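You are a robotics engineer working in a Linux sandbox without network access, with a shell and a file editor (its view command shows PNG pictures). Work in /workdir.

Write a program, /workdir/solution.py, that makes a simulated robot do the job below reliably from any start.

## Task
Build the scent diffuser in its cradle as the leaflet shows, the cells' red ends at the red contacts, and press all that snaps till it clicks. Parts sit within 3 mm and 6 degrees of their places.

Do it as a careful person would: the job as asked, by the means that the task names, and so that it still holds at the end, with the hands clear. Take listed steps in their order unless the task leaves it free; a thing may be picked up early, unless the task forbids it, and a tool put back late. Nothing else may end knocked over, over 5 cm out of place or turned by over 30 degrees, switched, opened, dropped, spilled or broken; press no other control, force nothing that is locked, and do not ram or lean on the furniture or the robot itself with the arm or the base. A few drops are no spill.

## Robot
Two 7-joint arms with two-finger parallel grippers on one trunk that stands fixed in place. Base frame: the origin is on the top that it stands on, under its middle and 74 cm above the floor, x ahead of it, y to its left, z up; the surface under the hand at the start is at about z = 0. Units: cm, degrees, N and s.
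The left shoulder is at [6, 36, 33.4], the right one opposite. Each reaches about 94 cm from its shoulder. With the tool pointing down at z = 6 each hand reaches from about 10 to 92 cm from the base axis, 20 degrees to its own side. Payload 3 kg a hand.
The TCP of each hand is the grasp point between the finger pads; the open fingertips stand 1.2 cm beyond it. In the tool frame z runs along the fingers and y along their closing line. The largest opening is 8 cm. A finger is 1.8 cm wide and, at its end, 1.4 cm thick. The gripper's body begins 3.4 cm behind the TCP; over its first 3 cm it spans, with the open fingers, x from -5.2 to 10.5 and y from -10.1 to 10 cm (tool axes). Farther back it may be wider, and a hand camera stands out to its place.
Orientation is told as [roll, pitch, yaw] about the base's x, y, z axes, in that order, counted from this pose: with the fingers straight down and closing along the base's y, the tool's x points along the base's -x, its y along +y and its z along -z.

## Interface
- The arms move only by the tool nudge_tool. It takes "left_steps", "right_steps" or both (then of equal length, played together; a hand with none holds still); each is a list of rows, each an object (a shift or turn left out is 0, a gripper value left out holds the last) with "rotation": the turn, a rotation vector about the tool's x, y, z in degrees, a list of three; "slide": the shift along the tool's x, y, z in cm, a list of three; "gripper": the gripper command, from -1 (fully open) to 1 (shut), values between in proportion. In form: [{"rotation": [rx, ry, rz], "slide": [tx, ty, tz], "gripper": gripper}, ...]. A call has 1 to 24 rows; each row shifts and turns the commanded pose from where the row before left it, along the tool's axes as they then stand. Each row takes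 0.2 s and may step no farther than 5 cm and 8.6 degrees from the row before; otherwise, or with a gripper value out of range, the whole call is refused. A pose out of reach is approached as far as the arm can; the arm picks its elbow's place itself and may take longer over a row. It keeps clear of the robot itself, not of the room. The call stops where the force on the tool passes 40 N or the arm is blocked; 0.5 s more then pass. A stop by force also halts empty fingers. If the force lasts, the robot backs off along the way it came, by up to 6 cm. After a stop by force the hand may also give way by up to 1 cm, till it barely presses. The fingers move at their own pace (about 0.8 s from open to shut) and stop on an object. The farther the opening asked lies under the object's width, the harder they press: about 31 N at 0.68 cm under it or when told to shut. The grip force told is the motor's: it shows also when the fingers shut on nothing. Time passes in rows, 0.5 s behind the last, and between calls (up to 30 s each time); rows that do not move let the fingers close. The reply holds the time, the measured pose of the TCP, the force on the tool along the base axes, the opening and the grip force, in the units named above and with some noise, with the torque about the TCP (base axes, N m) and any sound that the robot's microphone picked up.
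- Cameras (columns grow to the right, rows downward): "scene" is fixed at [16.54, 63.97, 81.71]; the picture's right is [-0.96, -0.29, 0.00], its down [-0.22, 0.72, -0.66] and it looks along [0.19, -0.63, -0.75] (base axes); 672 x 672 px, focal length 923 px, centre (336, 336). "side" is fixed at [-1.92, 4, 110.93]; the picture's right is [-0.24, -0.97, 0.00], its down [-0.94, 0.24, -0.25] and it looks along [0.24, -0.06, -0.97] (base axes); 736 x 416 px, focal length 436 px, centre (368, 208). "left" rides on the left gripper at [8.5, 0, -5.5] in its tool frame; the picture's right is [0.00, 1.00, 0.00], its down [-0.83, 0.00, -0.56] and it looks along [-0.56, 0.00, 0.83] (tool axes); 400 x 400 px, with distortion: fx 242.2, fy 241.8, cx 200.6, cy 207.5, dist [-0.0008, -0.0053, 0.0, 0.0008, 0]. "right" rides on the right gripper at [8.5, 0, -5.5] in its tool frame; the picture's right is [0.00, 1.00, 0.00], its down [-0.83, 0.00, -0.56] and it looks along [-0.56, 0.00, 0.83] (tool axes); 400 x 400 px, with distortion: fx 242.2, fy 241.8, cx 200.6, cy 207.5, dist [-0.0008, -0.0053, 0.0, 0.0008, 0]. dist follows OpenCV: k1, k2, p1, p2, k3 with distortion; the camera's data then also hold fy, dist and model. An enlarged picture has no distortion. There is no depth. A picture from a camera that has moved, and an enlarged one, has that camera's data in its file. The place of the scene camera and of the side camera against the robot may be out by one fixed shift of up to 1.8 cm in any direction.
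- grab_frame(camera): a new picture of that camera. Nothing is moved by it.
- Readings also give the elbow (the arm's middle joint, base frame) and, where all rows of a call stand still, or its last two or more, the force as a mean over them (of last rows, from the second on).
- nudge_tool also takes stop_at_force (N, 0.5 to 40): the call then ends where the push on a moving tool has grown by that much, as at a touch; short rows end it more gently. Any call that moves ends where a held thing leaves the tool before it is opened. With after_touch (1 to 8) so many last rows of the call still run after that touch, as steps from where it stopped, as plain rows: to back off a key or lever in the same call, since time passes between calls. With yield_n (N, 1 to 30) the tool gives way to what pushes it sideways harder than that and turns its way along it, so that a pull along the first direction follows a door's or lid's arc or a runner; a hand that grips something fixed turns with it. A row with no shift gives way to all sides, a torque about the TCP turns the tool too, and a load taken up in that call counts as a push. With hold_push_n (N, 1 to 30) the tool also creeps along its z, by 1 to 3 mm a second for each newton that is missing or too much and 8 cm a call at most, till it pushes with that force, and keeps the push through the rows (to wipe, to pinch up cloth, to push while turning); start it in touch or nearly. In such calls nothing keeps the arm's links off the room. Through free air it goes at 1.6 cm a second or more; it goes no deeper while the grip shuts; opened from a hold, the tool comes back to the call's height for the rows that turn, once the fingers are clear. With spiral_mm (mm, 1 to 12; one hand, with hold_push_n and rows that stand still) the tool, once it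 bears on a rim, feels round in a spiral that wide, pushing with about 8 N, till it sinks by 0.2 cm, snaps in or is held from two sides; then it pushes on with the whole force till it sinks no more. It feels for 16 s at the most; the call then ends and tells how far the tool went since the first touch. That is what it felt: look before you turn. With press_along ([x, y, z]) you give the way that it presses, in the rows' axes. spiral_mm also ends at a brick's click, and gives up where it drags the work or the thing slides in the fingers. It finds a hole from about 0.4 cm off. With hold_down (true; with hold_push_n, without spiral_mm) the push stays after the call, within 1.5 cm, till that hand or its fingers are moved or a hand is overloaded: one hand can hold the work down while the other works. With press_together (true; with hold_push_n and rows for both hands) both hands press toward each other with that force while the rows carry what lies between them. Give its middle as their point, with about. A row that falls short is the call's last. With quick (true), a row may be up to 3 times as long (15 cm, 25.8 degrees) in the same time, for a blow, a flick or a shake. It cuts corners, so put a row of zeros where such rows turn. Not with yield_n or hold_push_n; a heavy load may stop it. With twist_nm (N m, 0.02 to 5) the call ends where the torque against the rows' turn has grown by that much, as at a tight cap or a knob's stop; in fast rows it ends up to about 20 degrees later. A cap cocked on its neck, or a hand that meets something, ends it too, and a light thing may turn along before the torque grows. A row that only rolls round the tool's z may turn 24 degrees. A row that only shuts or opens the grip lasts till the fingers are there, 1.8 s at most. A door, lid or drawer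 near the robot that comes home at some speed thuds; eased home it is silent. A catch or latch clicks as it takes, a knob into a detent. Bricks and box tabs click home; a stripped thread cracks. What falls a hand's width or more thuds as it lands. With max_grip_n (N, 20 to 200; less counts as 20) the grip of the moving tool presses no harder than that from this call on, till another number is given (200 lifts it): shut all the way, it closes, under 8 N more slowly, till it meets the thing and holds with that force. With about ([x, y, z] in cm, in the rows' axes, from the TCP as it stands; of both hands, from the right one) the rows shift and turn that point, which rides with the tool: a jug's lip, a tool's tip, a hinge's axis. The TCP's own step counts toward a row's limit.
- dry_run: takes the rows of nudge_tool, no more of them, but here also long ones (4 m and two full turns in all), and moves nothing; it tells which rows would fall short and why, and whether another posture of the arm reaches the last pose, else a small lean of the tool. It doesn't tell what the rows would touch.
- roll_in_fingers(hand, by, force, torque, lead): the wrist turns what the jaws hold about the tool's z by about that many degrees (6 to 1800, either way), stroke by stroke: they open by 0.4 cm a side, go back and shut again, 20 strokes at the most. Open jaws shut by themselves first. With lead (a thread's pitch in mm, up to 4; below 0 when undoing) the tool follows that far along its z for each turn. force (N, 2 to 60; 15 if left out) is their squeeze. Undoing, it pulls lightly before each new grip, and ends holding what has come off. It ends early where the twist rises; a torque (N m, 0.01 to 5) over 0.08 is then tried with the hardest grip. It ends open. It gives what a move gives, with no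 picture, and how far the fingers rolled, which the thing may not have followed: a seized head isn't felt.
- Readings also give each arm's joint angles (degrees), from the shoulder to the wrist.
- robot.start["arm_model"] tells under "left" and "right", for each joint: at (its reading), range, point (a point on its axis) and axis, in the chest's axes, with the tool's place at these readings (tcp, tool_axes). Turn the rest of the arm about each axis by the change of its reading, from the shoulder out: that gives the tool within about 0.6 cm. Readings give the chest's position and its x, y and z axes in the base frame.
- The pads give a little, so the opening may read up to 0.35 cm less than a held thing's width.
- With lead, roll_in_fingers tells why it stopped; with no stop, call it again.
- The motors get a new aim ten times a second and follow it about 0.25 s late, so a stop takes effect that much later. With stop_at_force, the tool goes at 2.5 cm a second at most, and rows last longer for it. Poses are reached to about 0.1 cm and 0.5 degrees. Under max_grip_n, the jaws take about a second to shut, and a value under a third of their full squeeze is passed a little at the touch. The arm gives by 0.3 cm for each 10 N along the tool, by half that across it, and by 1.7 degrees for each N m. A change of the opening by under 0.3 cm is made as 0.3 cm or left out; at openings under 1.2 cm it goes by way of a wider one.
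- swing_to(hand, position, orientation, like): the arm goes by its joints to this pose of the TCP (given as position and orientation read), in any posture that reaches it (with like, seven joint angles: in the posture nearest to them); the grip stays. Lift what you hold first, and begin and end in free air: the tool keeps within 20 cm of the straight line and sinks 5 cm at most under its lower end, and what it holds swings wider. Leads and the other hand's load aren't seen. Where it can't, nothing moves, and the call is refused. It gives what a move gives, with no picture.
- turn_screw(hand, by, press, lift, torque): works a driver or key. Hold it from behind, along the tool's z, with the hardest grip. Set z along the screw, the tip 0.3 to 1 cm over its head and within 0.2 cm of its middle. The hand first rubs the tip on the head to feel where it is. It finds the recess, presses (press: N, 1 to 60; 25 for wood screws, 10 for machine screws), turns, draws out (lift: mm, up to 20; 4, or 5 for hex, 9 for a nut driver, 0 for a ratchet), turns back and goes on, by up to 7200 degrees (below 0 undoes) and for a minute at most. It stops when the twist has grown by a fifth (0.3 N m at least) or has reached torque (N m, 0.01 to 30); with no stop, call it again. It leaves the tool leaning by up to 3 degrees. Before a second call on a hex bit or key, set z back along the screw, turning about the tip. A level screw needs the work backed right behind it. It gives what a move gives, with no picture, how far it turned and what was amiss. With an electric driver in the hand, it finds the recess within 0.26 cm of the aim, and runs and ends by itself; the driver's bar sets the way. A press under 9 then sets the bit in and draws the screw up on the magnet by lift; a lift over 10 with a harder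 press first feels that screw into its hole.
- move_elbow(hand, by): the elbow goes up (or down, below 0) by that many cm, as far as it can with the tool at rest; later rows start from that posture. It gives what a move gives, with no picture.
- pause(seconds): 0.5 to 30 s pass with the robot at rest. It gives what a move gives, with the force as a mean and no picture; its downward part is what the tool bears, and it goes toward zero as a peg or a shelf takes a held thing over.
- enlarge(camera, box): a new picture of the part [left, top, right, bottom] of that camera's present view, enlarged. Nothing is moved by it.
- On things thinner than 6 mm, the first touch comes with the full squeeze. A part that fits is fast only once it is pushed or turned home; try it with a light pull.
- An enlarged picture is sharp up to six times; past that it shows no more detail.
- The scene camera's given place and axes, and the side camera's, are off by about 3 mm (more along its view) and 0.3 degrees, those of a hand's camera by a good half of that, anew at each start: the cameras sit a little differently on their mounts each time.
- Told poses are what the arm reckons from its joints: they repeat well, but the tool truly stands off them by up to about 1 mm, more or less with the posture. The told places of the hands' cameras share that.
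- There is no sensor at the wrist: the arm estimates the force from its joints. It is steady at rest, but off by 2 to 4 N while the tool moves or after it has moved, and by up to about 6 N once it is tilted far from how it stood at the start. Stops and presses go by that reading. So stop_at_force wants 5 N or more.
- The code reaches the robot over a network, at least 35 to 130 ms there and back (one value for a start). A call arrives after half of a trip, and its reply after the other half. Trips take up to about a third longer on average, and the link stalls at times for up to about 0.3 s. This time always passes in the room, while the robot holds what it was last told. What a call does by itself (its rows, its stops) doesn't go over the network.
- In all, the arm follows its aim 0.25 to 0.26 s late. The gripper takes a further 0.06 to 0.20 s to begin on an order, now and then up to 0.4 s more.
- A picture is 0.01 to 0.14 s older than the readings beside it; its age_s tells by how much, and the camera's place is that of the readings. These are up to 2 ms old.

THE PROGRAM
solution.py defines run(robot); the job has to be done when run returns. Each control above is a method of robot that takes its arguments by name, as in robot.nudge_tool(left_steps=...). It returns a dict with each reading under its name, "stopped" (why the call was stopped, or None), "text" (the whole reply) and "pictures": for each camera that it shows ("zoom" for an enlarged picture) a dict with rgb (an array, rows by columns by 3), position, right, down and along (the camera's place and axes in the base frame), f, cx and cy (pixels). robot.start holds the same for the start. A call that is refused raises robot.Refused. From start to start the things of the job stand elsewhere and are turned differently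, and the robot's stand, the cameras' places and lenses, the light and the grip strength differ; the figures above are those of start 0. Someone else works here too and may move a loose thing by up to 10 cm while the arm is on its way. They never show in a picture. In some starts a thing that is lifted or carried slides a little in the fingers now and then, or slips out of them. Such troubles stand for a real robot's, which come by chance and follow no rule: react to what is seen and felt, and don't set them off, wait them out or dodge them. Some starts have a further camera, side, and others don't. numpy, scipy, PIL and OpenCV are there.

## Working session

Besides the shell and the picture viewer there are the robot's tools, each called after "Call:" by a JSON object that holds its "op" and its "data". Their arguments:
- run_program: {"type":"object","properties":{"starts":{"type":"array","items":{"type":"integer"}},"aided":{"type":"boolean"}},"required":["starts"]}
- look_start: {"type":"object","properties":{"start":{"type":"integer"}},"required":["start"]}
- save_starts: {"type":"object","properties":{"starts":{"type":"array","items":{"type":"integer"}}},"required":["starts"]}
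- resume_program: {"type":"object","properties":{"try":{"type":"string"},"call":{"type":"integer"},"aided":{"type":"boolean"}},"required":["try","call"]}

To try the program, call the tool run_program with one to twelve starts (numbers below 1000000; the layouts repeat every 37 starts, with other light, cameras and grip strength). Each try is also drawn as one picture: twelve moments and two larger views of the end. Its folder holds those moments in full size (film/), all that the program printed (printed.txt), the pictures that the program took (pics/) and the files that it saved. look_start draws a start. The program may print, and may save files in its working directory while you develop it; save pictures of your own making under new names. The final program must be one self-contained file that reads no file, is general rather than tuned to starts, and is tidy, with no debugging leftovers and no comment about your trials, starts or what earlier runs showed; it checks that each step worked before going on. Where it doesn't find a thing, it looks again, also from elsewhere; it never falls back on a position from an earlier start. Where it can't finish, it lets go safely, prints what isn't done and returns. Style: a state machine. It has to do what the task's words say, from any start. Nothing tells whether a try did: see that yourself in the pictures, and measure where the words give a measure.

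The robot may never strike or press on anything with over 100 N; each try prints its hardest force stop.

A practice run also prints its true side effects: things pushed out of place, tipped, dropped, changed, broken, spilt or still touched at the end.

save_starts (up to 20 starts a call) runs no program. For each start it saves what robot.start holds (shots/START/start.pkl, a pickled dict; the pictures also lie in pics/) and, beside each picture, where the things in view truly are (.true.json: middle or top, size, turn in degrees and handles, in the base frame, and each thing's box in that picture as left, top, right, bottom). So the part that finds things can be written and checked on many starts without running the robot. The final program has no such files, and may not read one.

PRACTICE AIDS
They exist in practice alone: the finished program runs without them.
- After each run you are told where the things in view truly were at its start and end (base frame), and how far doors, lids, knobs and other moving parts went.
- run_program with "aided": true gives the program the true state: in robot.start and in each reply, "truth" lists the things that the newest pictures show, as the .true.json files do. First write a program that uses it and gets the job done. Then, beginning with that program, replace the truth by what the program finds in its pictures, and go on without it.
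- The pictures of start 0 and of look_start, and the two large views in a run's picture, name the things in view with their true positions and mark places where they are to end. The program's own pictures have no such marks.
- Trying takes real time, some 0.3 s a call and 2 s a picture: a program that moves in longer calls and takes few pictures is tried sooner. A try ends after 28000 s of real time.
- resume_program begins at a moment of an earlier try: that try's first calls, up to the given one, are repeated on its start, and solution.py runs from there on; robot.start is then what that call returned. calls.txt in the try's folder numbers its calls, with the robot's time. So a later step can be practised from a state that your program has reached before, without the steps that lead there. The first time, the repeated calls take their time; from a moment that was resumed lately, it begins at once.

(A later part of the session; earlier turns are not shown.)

```bash
cd /workdir && cat src/g_bench.py src/e_kit.py && cat dev/hooks.py build.sh dev/sub.py dev/dig.py
```

```text
# ----------------------------------------------------------------------------
# Where everything is, and how much room the hand has
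# ----------------------------------------------------------------------------

LEAFLET_SLOPE = 2.14
ROOM_DOUBT = 0.5   # the room is known less exactly than the things, so it counts as this much nearer
TRUNK = Group((Shape().post(5.2, (0, 7)).box((-8, 7), both(2.8), (7, 10.7)), np.eye(4)),
              (Shape().lathe([(2, 0), (5, 36)]), frame((0, 0, 10), turn((0, -12, 0))))).skin[::2]
PEDESTAL = Shape().lathe([(8.3, 0), (8.3, 13), (6.6, 17), (6.6, 30)]).skin[::4]   # as far as the robot keeps off an arm's foot


def run_sums(values, inside):
    """Along each row, the sum of the values since the row last was not inside."""
    total = np.cumsum(values, axis=1)
    return total - np.maximum.accumulate(np.where(inside, 0, total), axis=1)


class Room:
    """The table, and as points whatever stands on or behind it besides the known things."""

    def __init__(self, finder, things, hands):
        self.finder = finder
        self.masks = [self.open_table(picture, bits, things) for picture, bits in zip(finder.pictures, finder.bits)]
        self.grid = self.table_grid()
        self.bare = self.seen_through(self.grid, 0)
        cells = self.grid.places(*np.indices(self.bare.shape))
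        under_robot = np.any([np.linalg.norm(cells[..., :2] - hand.shoulder[:2], axis=2) < 24 for hand in hands], axis=0)
        under_robot |= np.linalg.norm(cells[..., :2], axis=2) < 15
        heights = self.heights(ndimage.binary_opening(~self.bare & ~under_robot, np.ones((2, 2))))
        heights[:, -1] = 60
        lowest = ndimage.minimum_filter(heights, 3)
        layers = [cells[::2][((heights >= z) & (lowest <= z))[::2]] + z * UP for z in range(1, 61)]
        self.points = np.vstack([TRUNK, *(PEDESTAL + hand.shoulder * (1, 1, 0) for hand in hands), *layers])
        del self.finder, self.masks

    @staticmethod
    def open_table(picture, bits, things):
        mask = ((bits & BITS["table"]) > 0).astype(np.uint8)
        for thing in things:
            pixels, depth = picture.project(thing.points())
            if depth.min() > 5:
                cv2.fillConvexPoly(mask, outline(pixels), 1, shift=4)
                cv2.polylines(mask, [outline(pixels)], True, 1, int(1.4 * picture.f / depth.mean()) + 1, shift=4)
        return mask

    def seen_through(self, grid, z):
        return np.any([grid.lay(mask, picture, z) for picture, mask in zip(self.finder.pictures, self.masks)], axis=0)

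    def table_grid(self):
        """A grid over the table top whose rows run away from the robot."""
        wide = Grid(flat(-60, -160), (200, 320), 0.5)
        labels, _ = ndimage.label(ndimage.binary_opening(self.seen_through(wide, 0), iterations=3))
        table = wide.places(*np.nonzero(labels == np.bincount(labels[labels > 0]).argmax()))
        middle, size, angle = cv2.minAreaRect(table[:, :2].astype(np.float32))
        size = np.array(size[::-1] if round(angle / 90) % 2 else size) - 3
        return Grid(flat(*middle, 0, wrapped(angle, 90)) @ flat(*(-size / 2)), size, 0.5)

    def heights(self, solid):
        """A leaflet leans back from its foot, a carton rises straight; neither is where the table shows through."""
        behind = run_sums(solid, solid) * self.grid.cell
        brown = np.sum([self.grid.lay(bits & BITS["orange"], picture, 0) > 0
                        for picture, bits in zip(self.finder.pictures, self.finder.bits)], axis=0) > 0
        carton = run_sums(brown & (behind < 2), solid) > 1
        limit = ndimage.maximum_filter(np.where(carton, np.inf, LEAFLET_SLOPE * behind), (3, 1))
        heights = np.zeros(solid.shape)
        for z in range(29):
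            solid = solid & (limit > z) & ~self.seen_through(self.grid, z)
            heights += solid
        return heights


def gap_between(boxes, pose, points):
    """The least distance, up to 3 cm, of the points from the boxes that ride with the pose; below 0 inside one."""
    local = carry(inverse(pose), points)
    local = local[((local > boxes[:, 0].min(0) - 3) & (local < boxes[:, 1].max(0) + 3)).all(1)]
    outside = np.maximum(boxes[:, 0] - local[:, None], local[:, None] - boxes[:, 1])
    distance = np.linalg.norm(np.maximum(outside, 0), axis=2) + np.minimum(outside.max(2), 0)
    return float(distance.min(initial=3.0))


def lowest_corners(boxes, pose):
    return pose[2, 3] + (boxes * pose[2, :3]).min(1).sum(1)


class Bench:
    """The loose parts, the fixtures, and the work with what is built so far."""

    def __init__(self):
        self.room, self.work, self.loose, self.fixtures = None, None, [], []
        self.built = [Thing(CRADLE, flat(z=-CRADLE_FLOOR))]
        self.missed = []          # things that a close look did not find at their places
        self.sleeve_trials = []   # for each end of the sleeve that was tried, how high the cap rested on it

    def note(self, found, room):
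        """Takes in what a survey has found."""
        self.room, self.sleeve_trials = room, []
        self.loose = [thing for thing in found if thing.kind not in (CRADLE, RACK)]
        self.fixtures = [thing for thing in found if thing.kind is RACK] or self.fixtures
        for thing in found:
            if thing.kind is CRADLE:
                self.work = flat(*thing.pose[:2, 3], CRADLE_FLOOR, wrapped(heading(thing.pose[:3, 0]) + 90, 180) - 90)

    def sleeve_needs_trial(self):
        trials = self.sleeve_trials
        settled = len(trials) > 1 or any(height > CATCH_HEIGHT / 2 for height in trials)
        return not settled and any(thing.upright() for thing in self.all_of(SLEEVE))

    def note_trial(self, height):
        """The sleeve stands on its head if the cap sank past where the catch would be, or deeper than at the other end."""
        if height < (self.sleeve_trials or [CATCH_HEIGHT / 2])[0]:
            sleeve = self.all_of(SLEEVE)[0]
            sleeve.pose = sleeve.pose @ END_OVER_END
        self.sleeve_trials.append(height)

    def all_of(self, kind):
        return [thing for thing in self.loose if thing.kind is kind]

    def seat(self, step):
        return (self.all_of(SLEEVE)[0].pose if step is TRIAL else self.work) @ flat(*step.seat)

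    def assembly(self):
        return Group(*(thing.body() for thing in self.built))

    def placed(self):
        return [Thing(thing.kind, self.work @ thing.pose) for thing in self.built]

    def surroundings(self, places, but=None, doubt=ROOM_DOUBT):
        """What is near these places, for telling gaps: the room's points and those of the things."""
        things = [thing.points() for thing in self.placed() + self.fixtures + self.loose if thing is not but]
        low, high = np.min(places, axis=0)[:2] - 28, np.max(places, axis=0)[:2] + 28
        return Surroundings(*(points[((points[:, :2] > low) & (points[:, :2] < high)).all(1)]
                              for points in (self.room.points, np.vstack(things))), doubt)


@dataclass
class Surroundings:
    room: np.ndarray
    things: np.ndarray
    doubt: float

    def gap(self, boxes, pose):
        low = lowest_corners(boxes, pose).min() - 3
        room, things = (points[points[:, 2] > low] for points in (self.room, self.things))
        return min(gap_between(boxes, pose, room) - self.doubt, gap_between(boxes, pose, things))

# ----------------------------------------------------------------------------
# What is known of each kind of thing, and the leaflet's steps
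# ----------------------------------------------------------------------------

LEANS = (0, -27, -22, -16, -8, 8, 15, 22, 30, 38, 46)
ON_ITS_SIDE, END_OVER_END = frame((-3.4, 0, 2.762), LYING), frame((0, 0, 6.8), turn((180, 0, 0)))   # of the sleeve


@dataclass(eq=False)
class Grip:
    pose: np.ndarray  # of the tool, in the part's frame
    width: float
    final: bool       # whether the part can be put in its seat this way


def grips(point, width, yaws=(0,), slides=(0,), final=True):
    """Ways to take a part at the point: from above or leaning, and slid along x only to move it about."""
    found = []
    for yaw, lean, slide in itertools.product(yaws, LEANS, slides):
        cosine, sine = polar(1.0, lean)
        lift = FINGERTIP * (cosine - 1) + FINGER_WIDTH / 2 * abs(sine)
        pose = frame(np.add(point, (slide, 0, lift)), tool_axes(yaw, lean))
        found.append(Grip(pose, width, final and lean <= 30 and slide == 0))
    return found


def sleeve_side_grips():
    """Ways to take the sleeve from its side: near an end to stand it up or lay it down, in the middle to move it."""
    return [Grip(end @ frame((0, 0, height), tool_axes(0, lean)), 5.52, False)
            for end in (np.eye(4), END_OVER_END) for height, lean in [(5.6, -44), (5.6, -36), (3.4, -90), (3.4, -70)]]


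@dataclass(eq=False)
class Kind:
    name: str
    shape: Shape
    colour: str
    period: float = 0                         # the turn about z that leaves it the same; 0 where it is round
    grips: list = field(default_factory=list)
    marks: tuple = ()                         # patches that tell it apart: colour, middle, radius
    rests: tuple = (np.eye(4),)               # the ways in which it may lie on the table
    squeeze: float = 0                        # the opening asked to hold it
    grip_force: float = 200

    @cached_property
    def height(self):
        return self.shape.skin[:, 2].max()

    @cached_property
    def twins(self):
        """The moves that leave the part as it was."""
        return np.array([flat(yaw=yaw) for yaw in np.arange(0, 360, self.period or 15)])


ALONG, ACROSS, FIFTHS = (0, 180), (90, 270), (0, 18, 36, 54)
CRADLE = Kind("cradle", cradle_shape(), "white", 180, marks=[("dark", (a * 9.17, 0, 1.2), 0.25) for a in SIDES])
RACK = Kind("cell rack", rack_shape(), "white", 180,
            marks=[("dark", (a * 2.4, b * 1.6, 0.8), 0.25) for a in SIDES for b in SIDES])
CHASSIS = Kind("chassis", chassis_shape(), "grey", 360, grips((-0.5, 0, 1.35), 5.8, ALONG, (0, -4.5, 5.5)),
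               marks=[("red", (-2.92, b * 1.1, 2.0), 0.4) for b in SIDES])
FAN = Kind("fan", fan_shape(), "dark", 90, grips((0, 0, 1.4), 4.0), marks=[("white", (0, 0, 1.0), 0.45)])
RETAINER = Kind("fan retainer", button_shape(0.6, 0.9), "orange", 0, grips((0, 0, 1.4), 1.2))
BOARD = Kind("circuit board", board_shape(), "green", 360, grips((0, 0.45, 1.55), 1.36, ACROSS) + grips((0, -0.128, 1.5), 3.22, ALONG, final=False),
             marks=[("pale", (0, 0.8, 1.16), 0.55)] + [("neutral", (a * 1.1, -1.3, 0.9), 0.35) for a in SIDES])
CELL = Kind("cell", cell_shape(), "lime", 360,
            grips((0, 0, 1.65), 1.42, ALONG, np.arange(-4, 5) / 2) + grips((0, 0, 1.5), 5.0, ACROSS, final=False),
            marks=[("red", (1.8, 0, 1.1), 0.4)])
COVER = Kind("cover", cover_shape(), "white", 360, grips((0, 0, 2.4), 5.8, ALONG, (0, -5, 5)),
             marks=[("not white", (-5.6, 0, 2.9), 1.7)])
HATCH = Kind("battery hatch", hatch_shape(), "teal", 180,
             grips((0, 0, 2.03), 1.19) + grips((0, 0, 2.03), 2.7, (90,)), marks=[("teal", (0, 0, 1.6), 1.2)])
RED_CAP = Kind("red key cap", button_shape(0.7, 1.1), "red", 0, grips((0, 0, 1.4), 1.4))
GREEN_CAP = Kind("green key cap", button_shape(0.7, 1.1), "green", 0, grips((0, 0, 1.4), 1.4))
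KNOB = Kind("speed knob", knob_shape(), "dark", 0, grips((0, 0, 1.5), 1.85))
FILTER = Kind("filter pad", filter_shape(), "dark", 0, grips((0, 0, 1.7), 4.0), marks=[("dark", (0, 0, 0.9), 0.6)],
              squeeze=3.35)
CUP = Kind("turret cup", cup_shape(), "teal", 72, grips((0, 0, 1.7), 5.5, FIFTHS))
BUNDLE = Kind("tube bundle", bundle_shape(), "pale", 72, grips((0, 0, 6.4), 3.96, (90, 126)),
              marks=[("pale", (0, 0, 6.8), 1.6)])
SLEEVE = Kind("clear sleeve", sleeve_shape(), "hazy", 0, grips((0, 0, 6.0), 5.52) + sleeve_side_grips(),
              rests=(np.eye(4), ON_ITS_SIDE), grip_force=20)
VENT_CAP = Kind("vent cap", vent_cap_shape(), "white", 72, grips((0, 0, 2.0), 5.53, FIFTHS))


@dataclass(eq=False)
class Step:
    kind: Kind
    seat: tuple           # in the chassis' frame
    depth: float          # how far the part goes in
    snaps: bool = True
    straddle: float = 0   # the opening at which the fingertips bear on the part
    let_go: float = 0     # how far above the seat the fingers run out of room


LEAFLET = [
    Step(CHASSIS, (0, 0, 0), 0.7, snaps=False),
    Step(FAN, (TURRET_X, 0, 1.4), 1.6, snaps=False),
    Step(RETAINER, (TURRET_X + 1.6, 1.6, 2.4), 0.6),
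    Step(RETAINER, (TURRET_X - 1.6, -1.6, 2.4), 0.6),
    Step(BOARD, (0, 0, 1.9), 0.7, snaps=False),
    Step(CELL, (-5.6, 1.1, 1.5), 1.4),
    Step(CELL, (-5.6, -1.1, 1.5), 1.4, let_go=1.05),
    Step(COVER, (0, 0, 0.8), 3.9, straddle=3.6),
    Step(HATCH, (-5.6, 0, 3.3), 0.5),
    Step(RED_CAP, (1.1, -1.3, 3.9), 0.8),
    Step(GREEN_CAP, (-1.1, -1.3, 3.9), 0.8),
    Step(KNOB, (0, 0.8, 3.9), 0.9),
    Step(FILTER, (TURRET_X, 0, 3.7), 0.5, snaps=False),
    Step(CUP, (TURRET_X, 0, 3.7), 0.9, straddle=3.6),
    Step(BUNDLE, (TURRET_X, 0, 4.88), 2.3, snaps=False),
    Step(SLEEVE, (TURRET_X, 0, 5.6), 6.1, straddle=4.2),
    Step(VENT_CAP, (TURRET_X, 0, 11.83), 0.7),
]
CRADLE_FLOOR, COVER_TOP = 0.6, 2.9

# The sleeve's ends look alike, but the vent cap snaps into only one. So the cap is tried lightly on the standing sleeve.
TRIAL = Step(VENT_CAP, (0, 0, 6.1), 0.7)
PLUG_LENGTH = 0.6     # from the cap on the sleeve's rim down to its seat
CATCH_HEIGHT = 0.11   # how far above its seat it rests on the catch


@dataclass(eq=False)
class Thing:
    kind: Kind
    pose: np.ndarray
    rating: float = 1.0

    def points(self):
        return carry(self.pose, self.kind.shape.skin)

    def upright(self):
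        return self.pose[2, 2] > 0.9

    def body(self):
        return self.kind.shape, self.pose
# development instrumentation, appended to the sources
import time,pickle,sys,os
np.set_printoptions(precision=2,suppress=True,linewidth=220)
LOG=open('log.txt','w',buffering=1); G={'n':0,'shot':0,'t':0,'quiet':0}
def log(*a): print(*a,file=LOG)
def draw(pic,bodies,blockers):
    im=np.clip(pic.rgb[:,:,::-1]*1.3,0,255).astype(np.uint8).copy()
    for sh,po in bodies:
        u=pic.project(visible_edges(sh,po,pic.eye,blockers)[0])[0]
        for q in u[pic.shows(u)]: cv2.circle(im,(int(q[0]*16),int(q[1]*16)),12,(0,255,255),-1,cv2.LINE_AA,4)
    return im
def pack(p): return dict(rgb=cv2.imencode('.png',p.rgb)[1],f=p.f,cx=p.centre[0]+.5,cy=p.centre[1]+.5,pose=p.pose,tool=p.hand[1],side='',opening=2*abs(p.hand[0].boxes[0][:,1]).min())
TN={'diffuser chassis':'chassis','small fan':'fan','battery cell':'cell','diffuser cover':'cover','scented tube bundle':'tube bundle'}
SEEN={}
def tr(t): return f"{np.array(t['centre'])} y{t.get('yaw')} t{t.get('tilt')}"
def watch(r,call):
    b=G.get('b'); T=r.get('truth')
    if not T or not b: return
    h=b.hand; names={}
    for t in T: names.setdefault(TN.get(t['name'],t['name']),[]).append(t)
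    G['truth']=names; mine=None
    if h and h.side+'_position' in r: h.read(r)
    if h and b.todo and b.held is not None and b.step.kind.name in names:
        mine=min(names[b.step.kind.name],key=lambda t:np.linalg.norm(t['centre']-h.pose[:3,3]))
        loc=carry(inverse(h.pose),mine['centre'])
        if call=='nudge_tool':
            if G.get('loc') is not None and np.linalg.norm(loc-G['loc'])>.24: log(f"     ~ slid #{G['n']} t{G['t']:.1f} (held {G['t']-G['t0']:.1f}s) {G['state']} {G['loc']} -> {loc} {tr(mine)} w{h.opening} tcp{h.pose[:3,3]}"); G['loc']=loc
            if G.get('loc') is None: G['loc']=loc; G['t0']=G['t']
    elif b.held is None: G['loc']=None
    for n,ts in names.items():
        old=SEEN.setdefault(n,[])
        for t in ts:
            if 'centre' not in t: continue
            c=np.array(t['centre']); full=len(old)>=(2 if n in('cell','fan retainer') else 1)
            d=[np.linalg.norm(c-o['centre']) for o in old]
            if not full and min(d,default=9)>1: old.append(t); continue
            k=int(np.argmin(d))
            if t is mine: k=int(np.argmin([np.linalg.norm(h.pose[:3,3]-o['centre'])-99*o.get('mine',0) for o in old])); old[k]=dict(t,mine=1)
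            elif old[k].get('mine'): old[k]=t
            elif d[k]>.45: log(f"     ~ moved #{G['n']} {G['state']} {n} {tr(old[k])} -> {tr(t)}"); old[k]=t
def told(b,name,at):
    ts=G.get('truth',{}).get(name)
    if not ts: return ''
    t=min(ts,key=lambda t:np.linalg.norm(t['centre']-at))
    return f"{carry(inverse(b.bench.work),t['centre'])} y{wrapped(t['yaw']-heading(b.bench.work[:3,0])):.0f} t{t['tilt']}"
def dump(b):
    B=b.bench; L=lambda ts:[(t.kind.name,t.pose) for t in ts]; R=B.room
    pickle.dump(dict(todo=len(b.todo),trials=B.sleeve_trials,work=B.work,loose=L(B.loose),fixtures=L(B.fixtures),built=L(B.built),room=(R.grid.pose,R.grid.cell,R.grid.size,R.bare,R.points.astype(np.float32)),hand=b.hand and b.hand.side,
        hands=[{k:v for k,v in vars(h).items() if k not in('robot','reply')} for h in b.hands],start={k:START[k] for k in('chest position','arm_model')}),open(f"state_{G['n']}.pkl",'wb'))
def restore(robot,path):
    D=pickle.load(open(path,'rb')); K={k.name:k for k in globals().values() if isinstance(k,Kind)}; L=lambda ts:[Thing(K[n],p) for n,p in ts]
    r=Rec(robot); r.start=dict(robot.pause(seconds=.5),**D['start'],pictures={h['side']:h['lens'] for h in D['hands']}); START.update(D['start']); b=Builder(r); B=b.bench
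    for h,d in zip(b.hands,D['hands']): vars(h).update(d); h.read(r.start); b.hand=h if h.side==D['hand'] else b.hand
    b.todo=b.todo[17-D['todo']:]; B.work,B.loose,B.fixtures,B.built=D['work'],L(D['loose']),L(D['fixtures']),L(D['built'])
    B.sleeve_trials=D.get('trials',[]); R=B.room=Room.__new__(Room); R.grid=Grid.__new__(Grid); R.grid.pose,R.grid.cell,R.grid.size,R.bare,R.points=D['room']
    return b
START={}
class Rec:
    def __init__(s,robot): s._r=robot; s.start=robot.start; s.Refused=robot.Refused
    def __getattr__(s,k):
        f=getattr(s._r,k)
        def g(**a):
            G['n']+=1; r=f(**a); G['t']=r.get('time_s',G['t'])
            extra={k:v for k,v in r.items() if not(k.startswith(('left_','right_','chest','left ','right ')) or k in('text','pictures','truth','time_s','stopped','stops so far','hardest press of base, trunk or arm so far','taken','elbow') or 'times; it has' in k or k.startswith('stopped in'))}
            if k=='dry_run':
                if 'fall short' in r['text']: log('     dry',len(list(a.values())[0]),r['text'].split('short: ')[1].split('; no clear')[0][:120])
            elif r['stopped'] or extra or 'hold_push_n' in a:
                b=G.get('b'); h=b and b.hand; ex=''
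                if h and k=='nudge_tool':
                    h.read(r); ex=f"F{np.array(r[h.side+'_wrist_force'])} w{h.opening}"
                    if b.seat is not None and b.held is not None and G['state']=='insert': ex+=f" off{(h.pose@b.held)[:3,3]-b.seat[:3,3]}"
                    elif G['state']=='press': ex+=f" z{h.pose[2,3]-b.seat[2,3]:.2f}"
                st=(r['stopped'] or '').split(';')[0].replace('the force on the tool changed by as much as was asked','touch').replace('stopped in ','')
                log('     #',G['n'],'push %g'%a['hold_push_n'] if 'hold_push_n' in a else '',st[:120],str(extra)[:200] if extra else '',ex)
            watch(r,k)
            return r
        return g
_fit=fit_shape
def fit_shape(shape,pose,cov,pictures,blockers=()):
    F=_fit(shape,pose,cov,pictures,blockers)
    F.args=(shape,pose,cov,pictures,blockers)
    fr=sys._getframe(1)
    if fr.f_code.co_name!='<genexpr>' and fr.f_code.co_name!='fit_propped': report(F,fr.f_code.co_name)
    return F
_best=best_fit
def best_fit(fits,lead=0.0):
    fits=list(fits); F=_best(fits,lead); who=sys._getframe(1).f_code.co_name
    if who!='fit_resting': report(F,who,f" #{[f is F for f in fits].index(True)} of {np.array([f.support for f in fits])}" if F is not fits[0] or F.support<.45 else '')
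    return F
def report(F,who,more=''):
    shape,pose,cov,pictures,blockers=F.args
    if G['state'] not in('survey',):
        G['shot']+=1; b=G['b']; tag=f"{G['shot']:03d}_{b.step.kind.name.split()[-1] if b.todo else 'end'}_{G['state']}_{who.split('_')[-1].strip('<>')}"
        d=step_between(pose,F.pose)
        if 'held' in who: d=(d.reshape(2,3)@b.hand.pose[:3,:3]).ravel()
        log(f"    {tag} s{F.support:.2f} n{F.count} p{len(pictures)} d{d}{more}")
        if pictures:
            ims=[draw(p,[(shape,F.pose)],blockers) for p in pictures]; c=min(3,len(ims)); ims+=[0*ims[0]]*(-len(ims)%c)
            cv2.imwrite(f'f{tag}.jpg',np.vstack([np.hstack(ims[i:i+c]) for i in range(0,len(ims),c)]))
            pickle.dump((pose,cov,F.pose,F.support,[pack(p) for p in pictures],[(getattr(sh,'name',None),po) for sh,po in blockers],[(t.kind.name,t.pose) for t in b.bench.built]),open(f'f{tag}.pkl','wb'))
_find=Finder.find
def find(self,kinds,*more):
    t0=time.process_time(); found=_find(self,kinds,*more); k=len([f for f in os.listdir('.') if f.startswith('survey')])
    pickle.dump([[pack(p) for p in self.pictures[i:i+4]] for i in range(0,len(self.pictures),4)],open('survey.pkl' if not k else f'survey{k}.pkl','wb'))
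    pickle.dump([(t.kind.name,t.pose) for t in found],open(f'found{k}.pkl','wb'))
    log(f'  found {len(found)}/{len(kinds)} in {time.process_time()-t0:.0f}s',' '.join(f"{t.kind.name.split()[-1]}({t.pose[0,3]:.0f},{t.pose[1,3]:.0f}){t.rating:.2f}" for t in found))
    return found
Finder.find=find
def run(robot):
    START.update(robot.start); b=G['b']=restore(robot,RESUME) if RESUME else Builder(Rec(robot)); state=b.plan if RESUME else b.prepare; t0=time.time(); last=None
    if 'patch' in globals(): state=patch(b) or state
    while state:
        G['state']=state.__name__
        if b.todo and b.todo[0] is not last: last=b.todo[0]; log(f'== step {17-len(b.todo)} {last.kind.name} call {G["n"]} t {G["t"]:.0f} real {time.time()-t0:.0f}')
        try:
            name=state.__name__; kn=b.step.kind.name
            if name=='plan': dump(b)
            state=state()
            if name in('check','set_down'): log('    TRUE',kn,told(b,kn,b.hand.pose[:3,3]),'clicked' if b.hand.clicked else '')
            if name=='plan' and state==b.approach: p=b.pickup; T=p.tool(); log(f'  plan {b.step.kind.name.split()[-1]} {p.hand.side} cost {p.cost:.1f} at {T[:3,3]} yaw {tool_yaw(T):.0f} lean {angle_between(T[:3,2],-UP):.0f} final {p.grip.final} call {G["n"]}')
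            if name=='try_on': log('    TRIAL',np.round(b.bench.sleeve_trials,3).tolist(),told(b,'clear sleeve',b.hand.pose[:3,3]))
            if name=='carry': d=b.destination; log(f'  carry cost {d.cost:.1f}','seat' if d.seat else f'stage {d.pose[:3,3]}',b.hand.reply[b.hand.side+'_joint angles'])
        except (Mishap,robot.Refused) as m:
            log(f'  !! {G["state"]}: {m} call {G["n"]} t {G["t"]:.0f}',b.hand and (b.hand.pose[:3,3],b.hand.opening,b.hand.reply[b.hand.side+'_joint angles'])); 
            state=b.after(m)
    log(f'END todo {len(b.todo)} call {G["n"]} t {G["t"]:.0f} real {time.time()-t0:.0f}')
    import resource; log('cpu',time.process_time(),'MB',resource.getrusage(0).ru_maxrss//1024)
#!/bin/bash
# build.sh final | build.sh [state.pkl [patch.py]]
cd /workdir
if [ "$1" = final ]; then cat src/*.py > solution.py; else
(cat src/*.py; echo "RESUME='${1:+/workdir/$1}'"; cat dev/hooks.py $2) > solution.py; fi
python -m py_compile solution.py && wc -l solution.py
def sub(f,*pairs):
    f='/workdir/'+f; s=open(f).read()
    for a,b in zip(pairs[::2],pairs[1::2]):
        assert s.count(a)==1,(f,a,s.count(a)); s=s.replace(a,b)
    open(f,'w').write(s)
def between(f,a,b):
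    s=open('/workdir/'+f).read(); i=s.index(a); return s[i:s.index(b,i)]
import sys,re,glob
def dig(d,width=190):
    L=open(d+'/log.txt').read().split('\n'); step=''; out=[]; last=None; n=0
    for i,l in enumerate(L):
        if l.startswith('=='): step=' '.join(l.split()[2:-6])
        keep=l.lstrip().startswith(('!!','~','END','cpu'))
        if l.lstrip().startswith('!!'):
            l=re.sub(r'\(array\((\[.*?\])\), (\S+), (\[.*\])\)',lambda m:re.sub(r'\s+','',m[1])+' w'+m[2],l)
            prev=L[i-1].strip()
            if prev.startswith('dry'): l+=' | '+re.sub(r'.*\(row \d+: the arm would ','',prev)[:60]
            elif re.match(r'\d\d\d_',prev): l+=' | '+prev[:26]+' '+' '.join(prev.split()[1:3])
        if l.lstrip().startswith('~') and (('cell' in step and (' insert ' in l or ' press ' in l)) or ('set_down' in l and ' w7.' in l) or ('pad' in step and ' insert ' in l)) or l.startswith('cpu'): keep=False
        if 'TRIAL' in l or 'leant' in l: keep=True
        if 'TRUE' in l and 'clicked' not in l and step.split()[-1] not in('chassis','fan','board','pad','bundle') and 'check' in L[i-1]: keep=True; l+=' NOCLICK'
        if 'TRUE clear' in l and 'check' in L[i-1]: keep=True
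        if keep:
            key=re.sub(r'[-\d.]+','',l)[:40]
            if key==last: n+=1
            else: n=0
            last=key
            if n<2: out.append((step.split()[0]+step.split()[-1][:4]+' '+re.sub(r'\s+',' ',l.strip()))[:width])
            elif n==2: out.append('   ...')
    print('#####',d); print('\n'.join(out))
for a in sys.argv[1:]:
    for d in sorted(glob.glob(f'/workdir/runs/{a}*')): dig(d)
```

```bash
cd /workdir && ls runs | tail -20; ls runs/031_start63 | head -20; grep -n -A45 "step 12" runs/031_start63/log.txt | cut -c1-260 | head -90
```

```text
029_start54
029_start55
029_start56
029_start59
030_start39
030_start42
030_start43
030_start44
030_start49
030_start56
030_start57
030_start65
031_start102
031_start61
031_start62
031_start63
031_start64
031_start67
031_start68
031_start79
calls.txt
f001_chassis_prepare_calibrate.jpg
f001_chassis_prepare_calibrate.pkl
f002_chassis_prepare_calibrate.jpg
f002_chassis_prepare_calibrate.pkl
f003_chassis_approach_at.jpg
f003_chassis_approach_at.pkl
f004_chassis_carry_held.jpg
f004_chassis_carry_held.pkl
f005_chassis_align_held.jpg
f005_chassis_align_held.pkl
f006_chassis_align_work.jpg
f006_chassis_align_work.pkl
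f007_chassis_align_held.jpg
f007_chassis_align_held.pkl
f008_chassis_check_check.jpg
f008_chassis_check_check.pkl
f009_fan_approach_at.jpg
f009_fan_approach_at.pkl
f010_fan_carry_held.jpg
237:== step 12 filter pad call 1085 t 1115 real 1159
238-  plan pad right cost 0.4 at [ 31.67 -54.08   1.95] yaw -30 lean 22 final True call 1085
239-    103_pad_approach_at s0.71 n253 p1 d[-0.16 -0.05 -0.1   0.02  0.01 -0.  ]
240-     # 1106  row 1 (right hand): the held thing left the tool  F[ 0.7  0.  -0.3] w3.24
241-  !! grasp: the fingers didn't get the part call 1110 t 1154 (array([ 31.52, -54.12,   5.88]), 7.99, [-48.1, 9.1, 12.3, 156.1, -6.2, 37.2, 0.0])
242-  found 5/5 in 6s cap(49,-37)0.48 sleeve(37,-30)0.44 pad(32,-54)0.30 bundle(50,-63)0.28 cup(43,-76)0.27
243-  plan pad right cost 0.4 at [ 31.51 -53.95   1.95] yaw -30 lean 22 final True call 1160
244-    104_pad_approach_at s0.70 n253 p1 d[-0.14 -0.01 -0.08  0.03  0.02  0.  ]
245-     # 1176  row 1 (right hand): the held thing left the tool  F[-2.2 -0.1  0.5] w2.83
246-  !! grasp: the fingers didn't get the part call 1180 t 1219 (array([ 31.36, -53.94,   5.83]), 7.99, [-47.9, 8.9, 12.1, 156.6, -6.1, 36.7, -0.5])
247-  found 5/5 in 6s cap(49,-37)0.50 sleeve(37,-30)0.45 pad(32,-54)0.29 bundle(50,-63)0.28 cup(43,-76)0.26
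248-  plan pad right cost 0.4 at [ 31.58 -53.91   1.95] yaw -30 lean 22 final True call 1230
249-    105_pad_approach_at s0.68 n254 p1 d[-0.14 -0.03 -0.06  0.03  0.02  0.  ]
250-     # 1246  row 1 (right hand): the held thing left the tool  F[-1.7 -1.   1.1] w3.31
251-  !! grasp: the fingers didn't get the part call 1250 t 1281 (array([ 31.47, -53.99,   5.96]), 7.99, [-46.9, 8.8, 11.3, 156.3, -6.0, 37.3, 0.1])
252-  found 5/5 in 6s cap(49,-37)0.49 sleeve(37,-30)0.46 pad(32,-54)0.28 bundle(50,-63)0.27 cup(43,-76)0.26
253-  plan pad right cost 0.4 at [ 31.55 -53.87   1.95] yaw -30 lean 22 final True call 1300
254-    106_pad_approach_at s0.70 n253 p1 d[-0.12 -0.06 -0.09  0.03  0.02  0.  ]
255-     # 1313  row 1 (right hand): the held thing left the tool  F[-0.4 -1.1  0.4] w3.34
256-  !! grasp: the fingers didn't get the part call 1317 t 1342 (array([ 31.39, -53.91,   5.9 ]), 7.99, [-46.2, 8.7, 10.7, 156.6, -5.7, 36.9, -0.4])
257-  found 5/5 in 6s cap(49,-37)0.48 sleeve(37,-30)0.46 pad(32,-54)0.28 bundle(50,-63)0.27 cup(43,-76)0.25
258-  plan pad right cost 0.4 at [ 31.6  -53.77   1.95] yaw -30 lean 22 final True call 1367
259-    107_pad_approach_at s0.70 n254 p1 d[-0.13 -0.09 -0.09  0.03  0.02  0.  ]
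260-     # 1381  row 1 (right hand): the held thing left the tool  F[-1.1 -0.4  1.3] w3.34
261-  !! grasp: the fingers didn't get the part call 1385 t 1406 (array([ 31.47, -53.88,   5.97]), 7.99, [-45.4, 8.6, 10.2, 156.6, -6.1, 36.9, 0.9])
262-  found 5/5 in 6s cap(49,-37)0.48 sleeve(37,-30)0.44 pad(32,-54)0.30 bundle(50,-63)0.27 cup(43,-76)0.26
263-  plan pad right cost 0.4 at [ 31.61 -53.76   1.95] yaw -30 lean 22 final True call 1435
264-    108_pad_approach_at s0.70 n253 p1 d[-0.14 -0.06 -0.08  0.03  0.02 -0.  ]
265-     # 1448  row 1 (right hand): the held thing left the tool  F[-0.8  1.3  0.3] w3.36
266-  !! grasp: the fingers didn't get the part call 1452 t 1466 (array([ 31.46, -53.8 ,   5.89]), 7.99, [-43.1, 8.8, 8.0, 156.4, -4.4, 37.1, -1.0])
267-  found 5/5 in 6s cap(49,-37)0.50 sleeve(37,-30)0.47 pad(32,-54)0.29 bundle(50,-63)0.26 cup(43,-76)0.25
268-  plan pad right cost 0.4 at [ 31.67 -53.66   1.95] yaw -30 lean 22 final True call 1502
269-    109_pad_approach_at s0.69 n254 p1 d[-0.15 -0.07 -0.07  0.02  0.02 -0.  ]
270-     # 1518  row 1 (right hand): the held thing left the tool  F[-1.7 -0.6 -0.1] w3.24
271-  !! grasp: the fingers didn't get the part call 1522 t 1529 (array([ 31.52, -53.68,   5.93]), 7.94, [-42.1, 8.4, 7.3, 156.9, -4.6, 36.3, -0.9])
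272-  found 5/5 in 6s cap(49,-37)0.49 sleeve(37,-30)0.45 pad(32,-54)0.28 bundle(50,-63)0.27 cup(43,-76)0.25
273-  plan pad right cost 0.4 at [ 31.71 -53.57   1.95] yaw -30 lean 22 final True call 1572
274-    110_pad_approach_at s0.68 n254 p1 d[-0.16 -0.07 -0.07  0.03  0.02  0.  ]
275-    111_pad_carry_held s0.53 n228 p4 d[-0.22  0.15  0.24 -0.75  2.02 -0.  ] #1 of [0.39 0.53 0.49 0.14]
276-  carry cost 2.4 seat [-28.2, -8.0, 16.6, 170.8, 4.0, 37.1, -0.7]
277-    112_pad_align_held s0.51 n225 p4 d[ 0.01 -0.01 -0.    0.1  -0.12  0.  ]
278-    113_pad_align_work s0.49 n997 p4 d[ 0.08 -0.06 -0.02  0.03  0.01 -0.23]
279-    114_pad_align_held s0.50 n228 p4 d[ 0.01 -0.05  0.01  0.08 -0.22 -0.  ]
280-    115_pad_align_work s0.50 n942 p4 d[ 0.01 -0.02 -0.07  0.03  0.02 -0.04]
281-    116_pad_check_check s0.66 n216 p1 d[-0.19  0.07  0.12 -0.54 -0.08  0.  ]
282-    TRUE filter pad [ 5.43 -0.32  4.3 ] y132 t0 
```

```bash
cd /workdir && for s in 030_start39 030_start42 030_start44 030_start49 030_start56 030_start57 031_start61 031_start62 031_start67; do echo "## $s"; awk '/== step 12/{p=1} /== step 13/{p=0} p' runs/$s/log.txt | cut -c1-230 | head -24; done
```

```text
## 030_start39
== step 12 filter pad call 930 t 832 real 1032
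  plan pad left cost 0.1 at [ 29.66 -11.37   1.7 ] yaw -30 lean 0 final True call 930
    095_pad_approach_at s0.66 n251 p4 d[-0.01 -0.04 -0.04 -0.21 -0.07  0.  ]
     # 947  row 1 (left hand): the held thing left the tool  F[ 1.  -0.3 -1.6] w2.81
    096_pad_carry_held s0.37 n249 p4 d[ 0.4  -0.   -0.24  0.83  5.55 -0.  ] #3 of [0.08 0.11 0.18 0.37]
  carry cost 5.9 stage [40.5  1.5  0. ] [54.8, 29.1, 7.4, 129.8, -10.1, 21.3, 40.6]
     ~ slid #956 t855.4 (held 3.2s) set_down [-0.22 -0.04  3.15] -> [-0.15 -0.11  7.23] [ 29.8 -11.5   0.5] y27.0 t0 w3.38 tcp[ 29.71 -11.31   7.73]
     ~ slid #957 t858.3 (held 6.1s) set_down [-0.15 -0.11  7.23] -> [-15.69  -2.82   8.65] [ 29.8 -11.5   0.5] y27.0 t0 w3.38 tcp[40.4   1.37  7.65]
     ~ slid #958 t859.1 (held 6.9s) set_down [-15.69  -2.82   8.65] -> [-15.97  -2.75   6.59] [ 29.8 -11.5   0.5] y27.0 t0 w3.38 tcp[40.38  1.48  5.57]
    097_pad_set_down_held s0.01 n247 p4 d[ 0.01 -0.   -0.   -0.01 -0.1  -0.  ] #0 of [0.01 0.02 0.01 0.02]
     ~ slid #963 t863.7 (held 11.5s) set_down [-15.97  -2.75   6.59] -> [-16.1   -2.84   3.89] [ 29.8 -11.5   0.5] y27.0 t0 w3.38 tcp[40.42  1.3   2.88]
    TRUE filter pad [15.46  5.4  -0.1 ] y117 t0 
  found 5/5 in 5s cap(52,-26)0.50 sleeve(39,-13)0.48 bundle(31,-25)0.47 pad(30,-11)0.34 cup(20,-34)0.31
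  plan pad left cost 0.1 at [ 29.84 -11.5    1.7 ] yaw -30 lean 0 final True call 1014
    098_pad_approach_at s0.67 n251 p4 d[ 0.04 -0.03 -0.04 -0.09 -0.01 -0.  ]
     # 1032  row 1 (left hand): the held thing left the tool  F[ 0.7 -0.6 -1.2] w2.81
    099_pad_carry_held s0.45 n221 p4 d[-0.11  0.07  0.11  0.42  1.2   0.  ] #0 of [0.45 0.49 0.26 0.1 ]
  carry cost 0.2 seat [52.9, 9.1, 9.9, 153.0, -7.7, 17.7, 24.8]
    100_pad_align_held s0.51 n224 p4 d[-0.03 -0.06  0.02 -0.35 -0.37 -0.  ]
    101_pad_align_work s0.56 n1023 p4 d[ 0.09 -0.06  0.04 -0.11 -0.16  0.05]
    102_pad_align_held s0.52 n225 p4 d[-0.01  0.    0.02 -0.03  0.72 -0.  ]
    103_pad_align_work s0.55 n934 p4 d[ 0.01 -0.01 -0.   -0.15 -0.08 -0.  ]
    104_pad_check_check s0.69 n216 p1 d[-0.12  0.09  0.08 -0.01  0.11 -0.  ]
    TRUE filter pad [ 5.32 -0.13  4.3 ] y100 t0 
## 030_start42
== step 12 filter pad call 912 t 892 real 1028
  plan pad right cost 0.5 at [ 28.91 -54.99   1.95] yaw -45 lean 22 final True call 912
    095_pad_approach_at s0.66 n247 p4 d[-0.15 -0.02 -0.07  0.1  -0.   -0.  ]
    096_pad_carry_held s0.40 n249 p4 d[ 0.85 -0.   -0.25 -0.31  9.87 -0.04] #3 of [0.12 0.22 0.17 0.4 ]
  carry cost 8.5 stage [ 21. -77.   0.] [-39.4, 11.8, -0.8, 158.2, 4.1, 32.4, 1.1]
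     # 947  row 1 (right hand): the held thing left the tool  F[-0.5 -0.4  1.2] w3.26
  !! set_down: the hand was stopped on its way call 947 t 929 (array([ 28.76, -55.01,   3.99]), 3.26, [-39.4, 11.4, -0.8, 158.2, 4.1, 32.7, 1.1])
    097_pad_carry_held s0.44 n248 p4 d[ 0.12 -0.04 -0.03  0.06  1.54 -0.  ] #0 of [0.44 0.44 0.44 0.12]
  carry cost 8.5 stage [ 21. -77.   0.] [-39.4, 11.4, -0.8, 158.2, 4.1, 32.7, 1.1]
     ~ slid #956 t933.7 (held 7.5s) set_down [-1.26 -0.1   3.04] -> [-2.92 -0.12  7.01] [ 28.7 -55.1   0.5] y56.0 t0 w3.26 tcp[ 28.74 -55.     8.09]
     ~ slid #957 t936.9 (held 10.7s) set_down [-2.92 -0.12  7.01] -> [ 7.02 21.48  8.99] [ 28.7 -55.1   0.5] y56.0 t0 w3.26 tcp[ 21.34 -77.04   7.97]
     ~ slid #958 t938.5 (held 12.3s) set_down [ 7.02 21.48  8.99] -> [ 7.45 21.71  6.17] [ 28.7 -55.1   0.5] y56.0 t0 w3.26 tcp[ 21.15 -77.11   5.34]
    098_pad_set_down_held s0.01 n247 p4 d[-0.02 -0.04 -0.01  0.    0.    0.  ] #0 of [0.01 0.01 0.01 0.01]
     ~ slid #963 t943.4 (held 17.2s) set_down [ 7.45 21.71  6.17] -> [ 7.82 21.74  3.79] [ 28.7 -55.1   0.5] y56.0 t0 w3.26 tcp[ 21.16 -77.15   2.8 ]
    TRUE filter pad [19.06 -0.95 -0.1 ] y146 t0 
  found 5/5 in 5s cap(49,-47)0.43 sleeve(39,-58)0.42 bundle(40,-70)0.33 pad(29,-55)0.33 cup(16,-54)0.27
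  plan pad right cost 0.5 at [ 28.84 -55.02   1.95] yaw -45 lean 22 final True call 1012
    099_pad_approach_at s0.67 n248 p4 d[-0.12 -0.03 -0.06  0.08 -0.07 -0.  ]
    100_pad_carry_held s0.56 n228 p4 d[-0.24  0.01  0.18  0.08  1.88  0.  ] #1 of [0.4  0.56 0.56 0.14]
  carry cost 2.4 seat [-26.1, -7.7, 13.8, 170.7, 4.7, 37.0, -2.4]
    101_pad_align_held s0.50 n228 p4 d[ 0.01 -0.03 -0.04 -0.66  0.38 -0.  ]
    102_pad_align_work s0.53 n1010 p4 d[-0.03 -0.03 -0.03 -0.03 -0.03  0.14]
    103_pad_align_held s0.52 n228 p4 d[ 0.01  0.02 -0.   -0.03 -0.23 -0.  ]
    104_pad_align_work s0.56 n946 p4 d[ 0.02  0.   -0.1   0.05  0.04  0.  ]
## 030_start44
== step 12 filter pad call 864 t 825 real 975
  plan pad left cost 0.1 at [36.66  0.11  1.7 ] yaw -165 lean 0 final True call 864
    089_pad_approach_at s0.63 n253 p4 d[ 0.18 -0.   -0.05 -0.03  0.16  0.  ]
     # 883  row 1 (left hand): the held thing left the tool  F[ 0.1 -0.4  0.3] w3.3
    090_pad_carry_held s0.49 n228 p4 d[-0.46  0.07  0.16  1.09  1.49  0.  ] #1 of [0.31 0.49 0.2  0.07]
  carry cost 0.3 seat [54.8, 21.1, 7.6, 133.1, -4.5, 24.0, -68.6]
    091_pad_align_held s0.51 n222 p4 d[-0.05  0.01  0.    0.06 -0.49 -0.  ]
    092_pad_align_work s0.55 n959 p4 d[-0.02 -0.09  0.03  0.03  0.01 -0.11]
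    093_pad_align_held s0.52 n229 p4 d[ 0.03 -0.01  0.03 -0.19  0.68  0.  ]
    094_pad_align_work s0.56 n829 p4 d[ 0.01  0.   -0.01  0.02 -0.02  0.04]
    095_pad_check_check s0.68 n217 p1 d[ 0.07  0.14  0.08 -0.04  0.09  0.  ]
    TRUE filter pad [5.35 0.12 4.3 ] y-35 t0 
## 030_start49
== step 12 filter pad call 882 t 917 real 1053
  plan pad right cost 0.2 at [14.63  5.76  1.7 ] yaw -150 lean 0 final True call 882
    091_pad_approach_at s0.65 n251 p4 d[-0.13  0.17 -0.05 -0.08  0.06 -0.  ]
     # 901  row 1 (right hand): the held thing left the tool  F[-1.4 -1.9  2. ] w2.83
    092_pad_carry_held s0.54 n223 p4 d[-0.27  0.01  0.19 -0.86  0.55 -0.  ] #1 of [0.43 0.54 0.17 0.1 ]
  carry cost 0.2 seat [70.8, 18.7, -8.1, 137.1, 8.5, 23.2, -94.7]
    093_pad_align_held s0.53 n220 p4 d[-0.01  0.01 -0.01 -0.19  0.31 -0.  ]
    094_pad_align_work s0.50 n1112 p4 d[-0.   -0.02  0.03  0.   -0.01 -0.08]
    095_pad_align_held s0.50 n223 p4 d[-0.01 -0.04  0.01 -0.14  0.13 -0.  ]
    096_pad_align_work s0.52 n995 p4 d[-0.01 -0.01 -0.03  0.03 -0.03 -0.02]
    097_pad_check_check s0.68 n219 p1 d[ 0.1  -0.11  0.11 -0.   -0.13 -0.  ]
    TRUE filter pad [5.62 0.13 4.3 ] y6 t0 
## 030_start56
== step 12 filter pad call 718 t 605 real 827
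  plan pad left cost 0.1 at [ 39.21 -17.43   1.7 ] yaw -75 lean 0 final True call 718
    085_pad_approach_at s0.66 n251 p4 d[-0.06 -0.03 -0.01 -0.05 -0.04 -0.  ]
     # 738  row 1 (left hand): the held thing left the tool  F[-1.9 -0.7 -1.2] w3.35
    086_pad_carry_held s0.56 n219 p4 d[-0.34  0.08  0.12 -0.17  0.44 -0.  ] #1 of [0.51 0.56 0.2  0.08]
  carry cost 0.3 seat [57.0, 21.6, 6.4, 131.7, -6.4, 26.8, 23.3]
    087_pad_align_held s0.51 n225 p4 d[ 0.   -0.    0.06  0.96  0.34  0.  ]
    088_pad_align_work s0.53 n1013 p4 d[ 0.09 -0.01 -0.03 -0.13 -0.06  0.2 ]
    089_pad_align_held s0.53 n222 p4 d[ 0.01  0.01 -0.03 -0.32 -0.11  0.  ]
    090_pad_align_work s0.54 n944 p4 d[ 0.    0.   -0.04 -0.11  0.01 -0.02]
     ~ slid #775 t641.2 (held 16.7s) insert [-0.05  0.    1.16] -> [-0.13 -0.22  1.26] [ 29.3 -11.5   4.9] y-80.0 t0 w4.7 tcp[ 29.35 -11.24   6.16]
    091_pad_check_check s0.66 n217 p1 d[-0.19  0.08  0.12 -0.21  0.1   0.  ]
    TRUE filter pad [ 5.39 -0.16  4.3 ] y10 t0 
## 030_start57
== step 12 filter pad call 1024 t 984 real 1122
  plan pad right cost 0.3 at [ 28.7  -72.46   1.95] yaw -15 lean 22 final True call 1024
    096_pad_approach_at s0.75 n254 p1 d[ 0.15 -0.03 -0.04  0.03  0.04 -0.  ]
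     # 1048  row 1 (right hand): the held thing left the tool  F[-1.3 -0.4  1.4] w3.34
    097_pad_carry_held s0.53 n237 p4 d[-0.01 -0.04 -0.51 -0.6   2.42  0.  ] #2 of [0.42 0.43 0.53 0.17]
  carry cost 2.4 seat [-12.9, -8.6, -0.1, 171.6, -0.5, 36.3, 2.2]
    098_pad_align_held s0.52 n237 p4 d[-0.05 -0.01  0.03 -0.03 -0.29 -0.  ]
    099_pad_align_work s0.58 n1007 p4 d[-0.08 -0.11 -0.04  0.02  0.17 -0.15]
    100_pad_align_held s0.50 n237 p4 d[0.03 0.01 0.01 0.46 0.32 0.  ]
    101_pad_align_work s0.59 n927 p4 d[ 0.02 -0.01 -0.04 -0.    0.18 -0.01]
     ~ slid #1082 t1034.2 (held 18.6s) insert [-0.51  0.01  1.35] -> [-0.66  0.04  1.54] [ 29.5 -41.5   4.9] y53.0 t0 w4.73 tcp[ 29.38 -41.5    6.57]
    102_pad_check_check s0.66 n228 p1 d[-0.16  0.06  0.12  0.32 -0.05 -0.  ]
    TRUE filter pad [ 5.41 -0.14  4.3 ] y143 t0 
## 031_start61
== step 12 filter pad call 921 t 988 real 1119
  plan pad right cost 0.0 at [ 56.63 -23.93   1.7 ] yaw 60 lean 0 final True call 921
    092_pad_approach_at s0.65 n248 p4 d[ 0.13  0.01 -0.01  0.07 -0.09 -0.  ]
    093_pad_carry_held s0.48 n224 p4 d[-0.2   0.02  0.14 -0.04  0.66  0.  ]
  carry cost 0.2 seat [43.9, 9.3, 10.6, 153.0, -3.5, 17.2, -91.8]
    094_pad_align_held s0.57 n228 p4 d[ 0.02  0.02  0.   -0.38 -0.27 -0.  ]
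    095_pad_align_work s0.52 n1138 p4 d[ 0.04  0.06  0.05 -0.19 -0.04  0.27]
    096_pad_align_held s0.56 n226 p4 d[ 0.   -0.02  0.05  0.18  0.15  0.  ]
    097_pad_align_work s0.52 n1017 p4 d[-0.01 -0.04  0.01 -0.01 -0.05 -0.03]
    098_pad_check_check s0.70 n218 p1 d[ 0.13 -0.07  0.08 -0.08  0.07 -0.  ]
    TRUE filter pad [5.6  0.11 4.3 ] y-88 t0 
## 031_start62
== step 12 filter pad call 925 t 860 real 1032
  plan pad right cost 0.3 at [ 44.93 -19.31   1.7 ] yaw -240 lean 0 final True call 925
    092_pad_approach_at s0.62 n250 p4 d[-0.04  0.12 -0.07  0.13  0.1  -0.  ]
    093_pad_carry_held s0.52 n220 p4 d[ 0.1  -0.09  0.22  0.56 -0.16  0.  ] #1 of [0.36 0.52 0.48 0.1 ]
  carry cost 0.2 seat [48.9, 9.0, 6.6, 152.6, -1.8, 19.2, -91.8]
    094_pad_align_held s0.55 n220 p4 d[ 0.01  0.02 -0.05  0.16  0.84  0.  ]
    095_pad_align_work s0.45 n1253 p4 d[ 0.06  0.01 -0.01 -0.09  0.03  0.16]
    096_pad_align_held s0.56 n217 p4 d[ 0.07 -0.03 -0.02 -0.02  0.2   0.  ]
    097_pad_align_work s0.47 n1048 p4 d[ 0.03  0.03  0.04 -0.1  -0.08  0.3 ]
    098_pad_check_check s0.66 n233 p1 d[ 0.09 -0.    0.02 -0.16 -0.13  0.  ]
    TRUE filter pad [5.56 0.07 4.3 ] y-67 t0 
## 031_start67
== step 12 filter pad call 876 t 832 real 1008
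  plan pad left cost 1.1 at [ 22.09 -17.5    1.7 ] yaw -135 lean 0 final True call 876
    090_pad_approach_at s0.67 n248 p4 d[-0.13 -0.05 -0.06 -0.18  0.14 -0.  ]
    091_pad_carry_held s0.62 n219 p4 d[-0.18  0.01  0.08  0.18  0.17  0.  ]
  carry cost 0.2 seat [57.9, 14.1, 7.8, 144.7, -5.7, 21.3, 25.1]
    092_pad_align_held s0.55 n223 p4 d[ 0.01 -0.05  0.06  0.55  0.74  0.  ]
    093_pad_align_work s0.58 n1016 p4 d[ 0.05 -0.06 -0.   -0.19 -0.2   0.11]
    094_pad_align_held s0.56 n229 p4 d[ 0.04  0.02  0.    0.11 -0.18 -0.  ]
    095_pad_align_work s0.56 n931 p4 d[-0.    0.01 -0.01 -0.18 -0.18  0.03]
    096_pad_check_check s0.70 n218 p1 d[-0.08  0.1   0.05 -0.04 -0.08 -0.  ]
    TRUE filter pad [ 5.37 -0.11  4.3 ] y23 t0 
```

```bash
cd /workdir && cat dev/p_trial.py; sed -n 1100,1112p runs/031_start63/calls.txt | cut -c1-300; grep -n "def filter_shape" -A12 src/b_shapes.py; sed -n 1,200p src/c_fitting.py | grep -n "^def \|^class " 
```

```text
def patch(b):
    orig=b.plan
    def plan():
        if b.todo[0].kind is not SLEEVE:
            s=[s for s in b.todo if s.kind is SLEEVE][0]; b.todo.remove(s); b.todo.insert(0,s)
        S=b.bench.all_of(SLEEVE)
        if S and S[0].upright() and not b.bench.sleeve_needs_trial(): log('DONE',b.bench.sleeve_trials); return None
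        return orig()
    b.plan=plan
    def resting_height(aside):
        hand=b.hand; out=[]
        for rep in range(2):
            over, down = (b.tool_over_seat(height) @ flat(y=aside) for height in (b.step.depth + 0.3, -0.3))
            expect(hand.reach(over), "the hand didn't get over the sleeve")
            hand.follow([down], 0.05, stop_at_force=5); h0=b.above_seat()
            hand.push(4); height=b.above_seat(); F=hand.reply[hand.side+'_wrist_force']
            hand.enlarge((150,150),100); T=G.get('truth',{})
            log('    REST',aside,f'touch {h0:.3f} push {height:.3f} F{F}',[(n[:4],np.round(T[n][0]['centre'],2).tolist(),T[n][0]['tilt']) for n in('vent cap','clear sleeve') if n in T])
            hand.rise(b.step.depth + 0.3 - height, 0.5); out.append(height)
        return out[0]
    b.resting_height=resting_height
1100 1143.2 s nudge_tool
1101 1145.0 s nudge_tool
1102 1145.9 s nudge_tool
1103 1146.7 s nudge_tool
1104 1147.5 s nudge_tool
1105 1148.2 s nudge_tool
1106 1149.4 s nudge_tool
1107 1150.5 s pause
1108 1151.4 s nudge_tool
1109 1152.6 s nudge_tool
1110 1153.8 s nudge_tool
1111 1154.8 s pause
1112 1155.6 s nudge_tool
100:def filter_shape(opening=8.0):
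101-    """The soft pad, between fingers that are this far open along its y."""
102-    shape = Shape(0.12).lathe([(0, 0), (1.85, 0), (1.97, 0.12), (1.97, 0.78), (1.85, 0.9), (0, 0.9)], rims=(2, 3, 4))
103-    share = (opening + 0.16) / 3.94
104-    if share < 1:
105-        stretch, half = (share ** -0.5, share, 1), opening / 2
106-        shape.points, shape.tangents = shape.points * stretch, unit(shape.tangents * stretch)
107-        shape.cones, shape.flanks = [(0, 0, half, 0, half, 0.9), (0, 0, half, 0.9, 0, 0.9)], []
108-    return shape
109-
110-
111-def cup_shape():
112-    profile = [(0, 0), (2.75, 0), (2.75, 1.89), (2.45, 1.89), (2.45, 3.15), (2.355, 3.29), (2.25, 3.29),
5:class Picture:
37:class Fit:
45:class Crossings:
60:def visible_edges(shape, pose, eye, blockers):
68:def edges_across(picture, pixels, normals, reach, keep=6):
86:def crossings(shape, pose, pictures, blockers, reach):
111:def settle(cross, step, pull, prior, blurs):
125:def search(cross, cov, sway):
144:def fit_shape(shape, pose, cov, pictures, blockers=()):
163:def best_fit(fits, lead=0.0):
```

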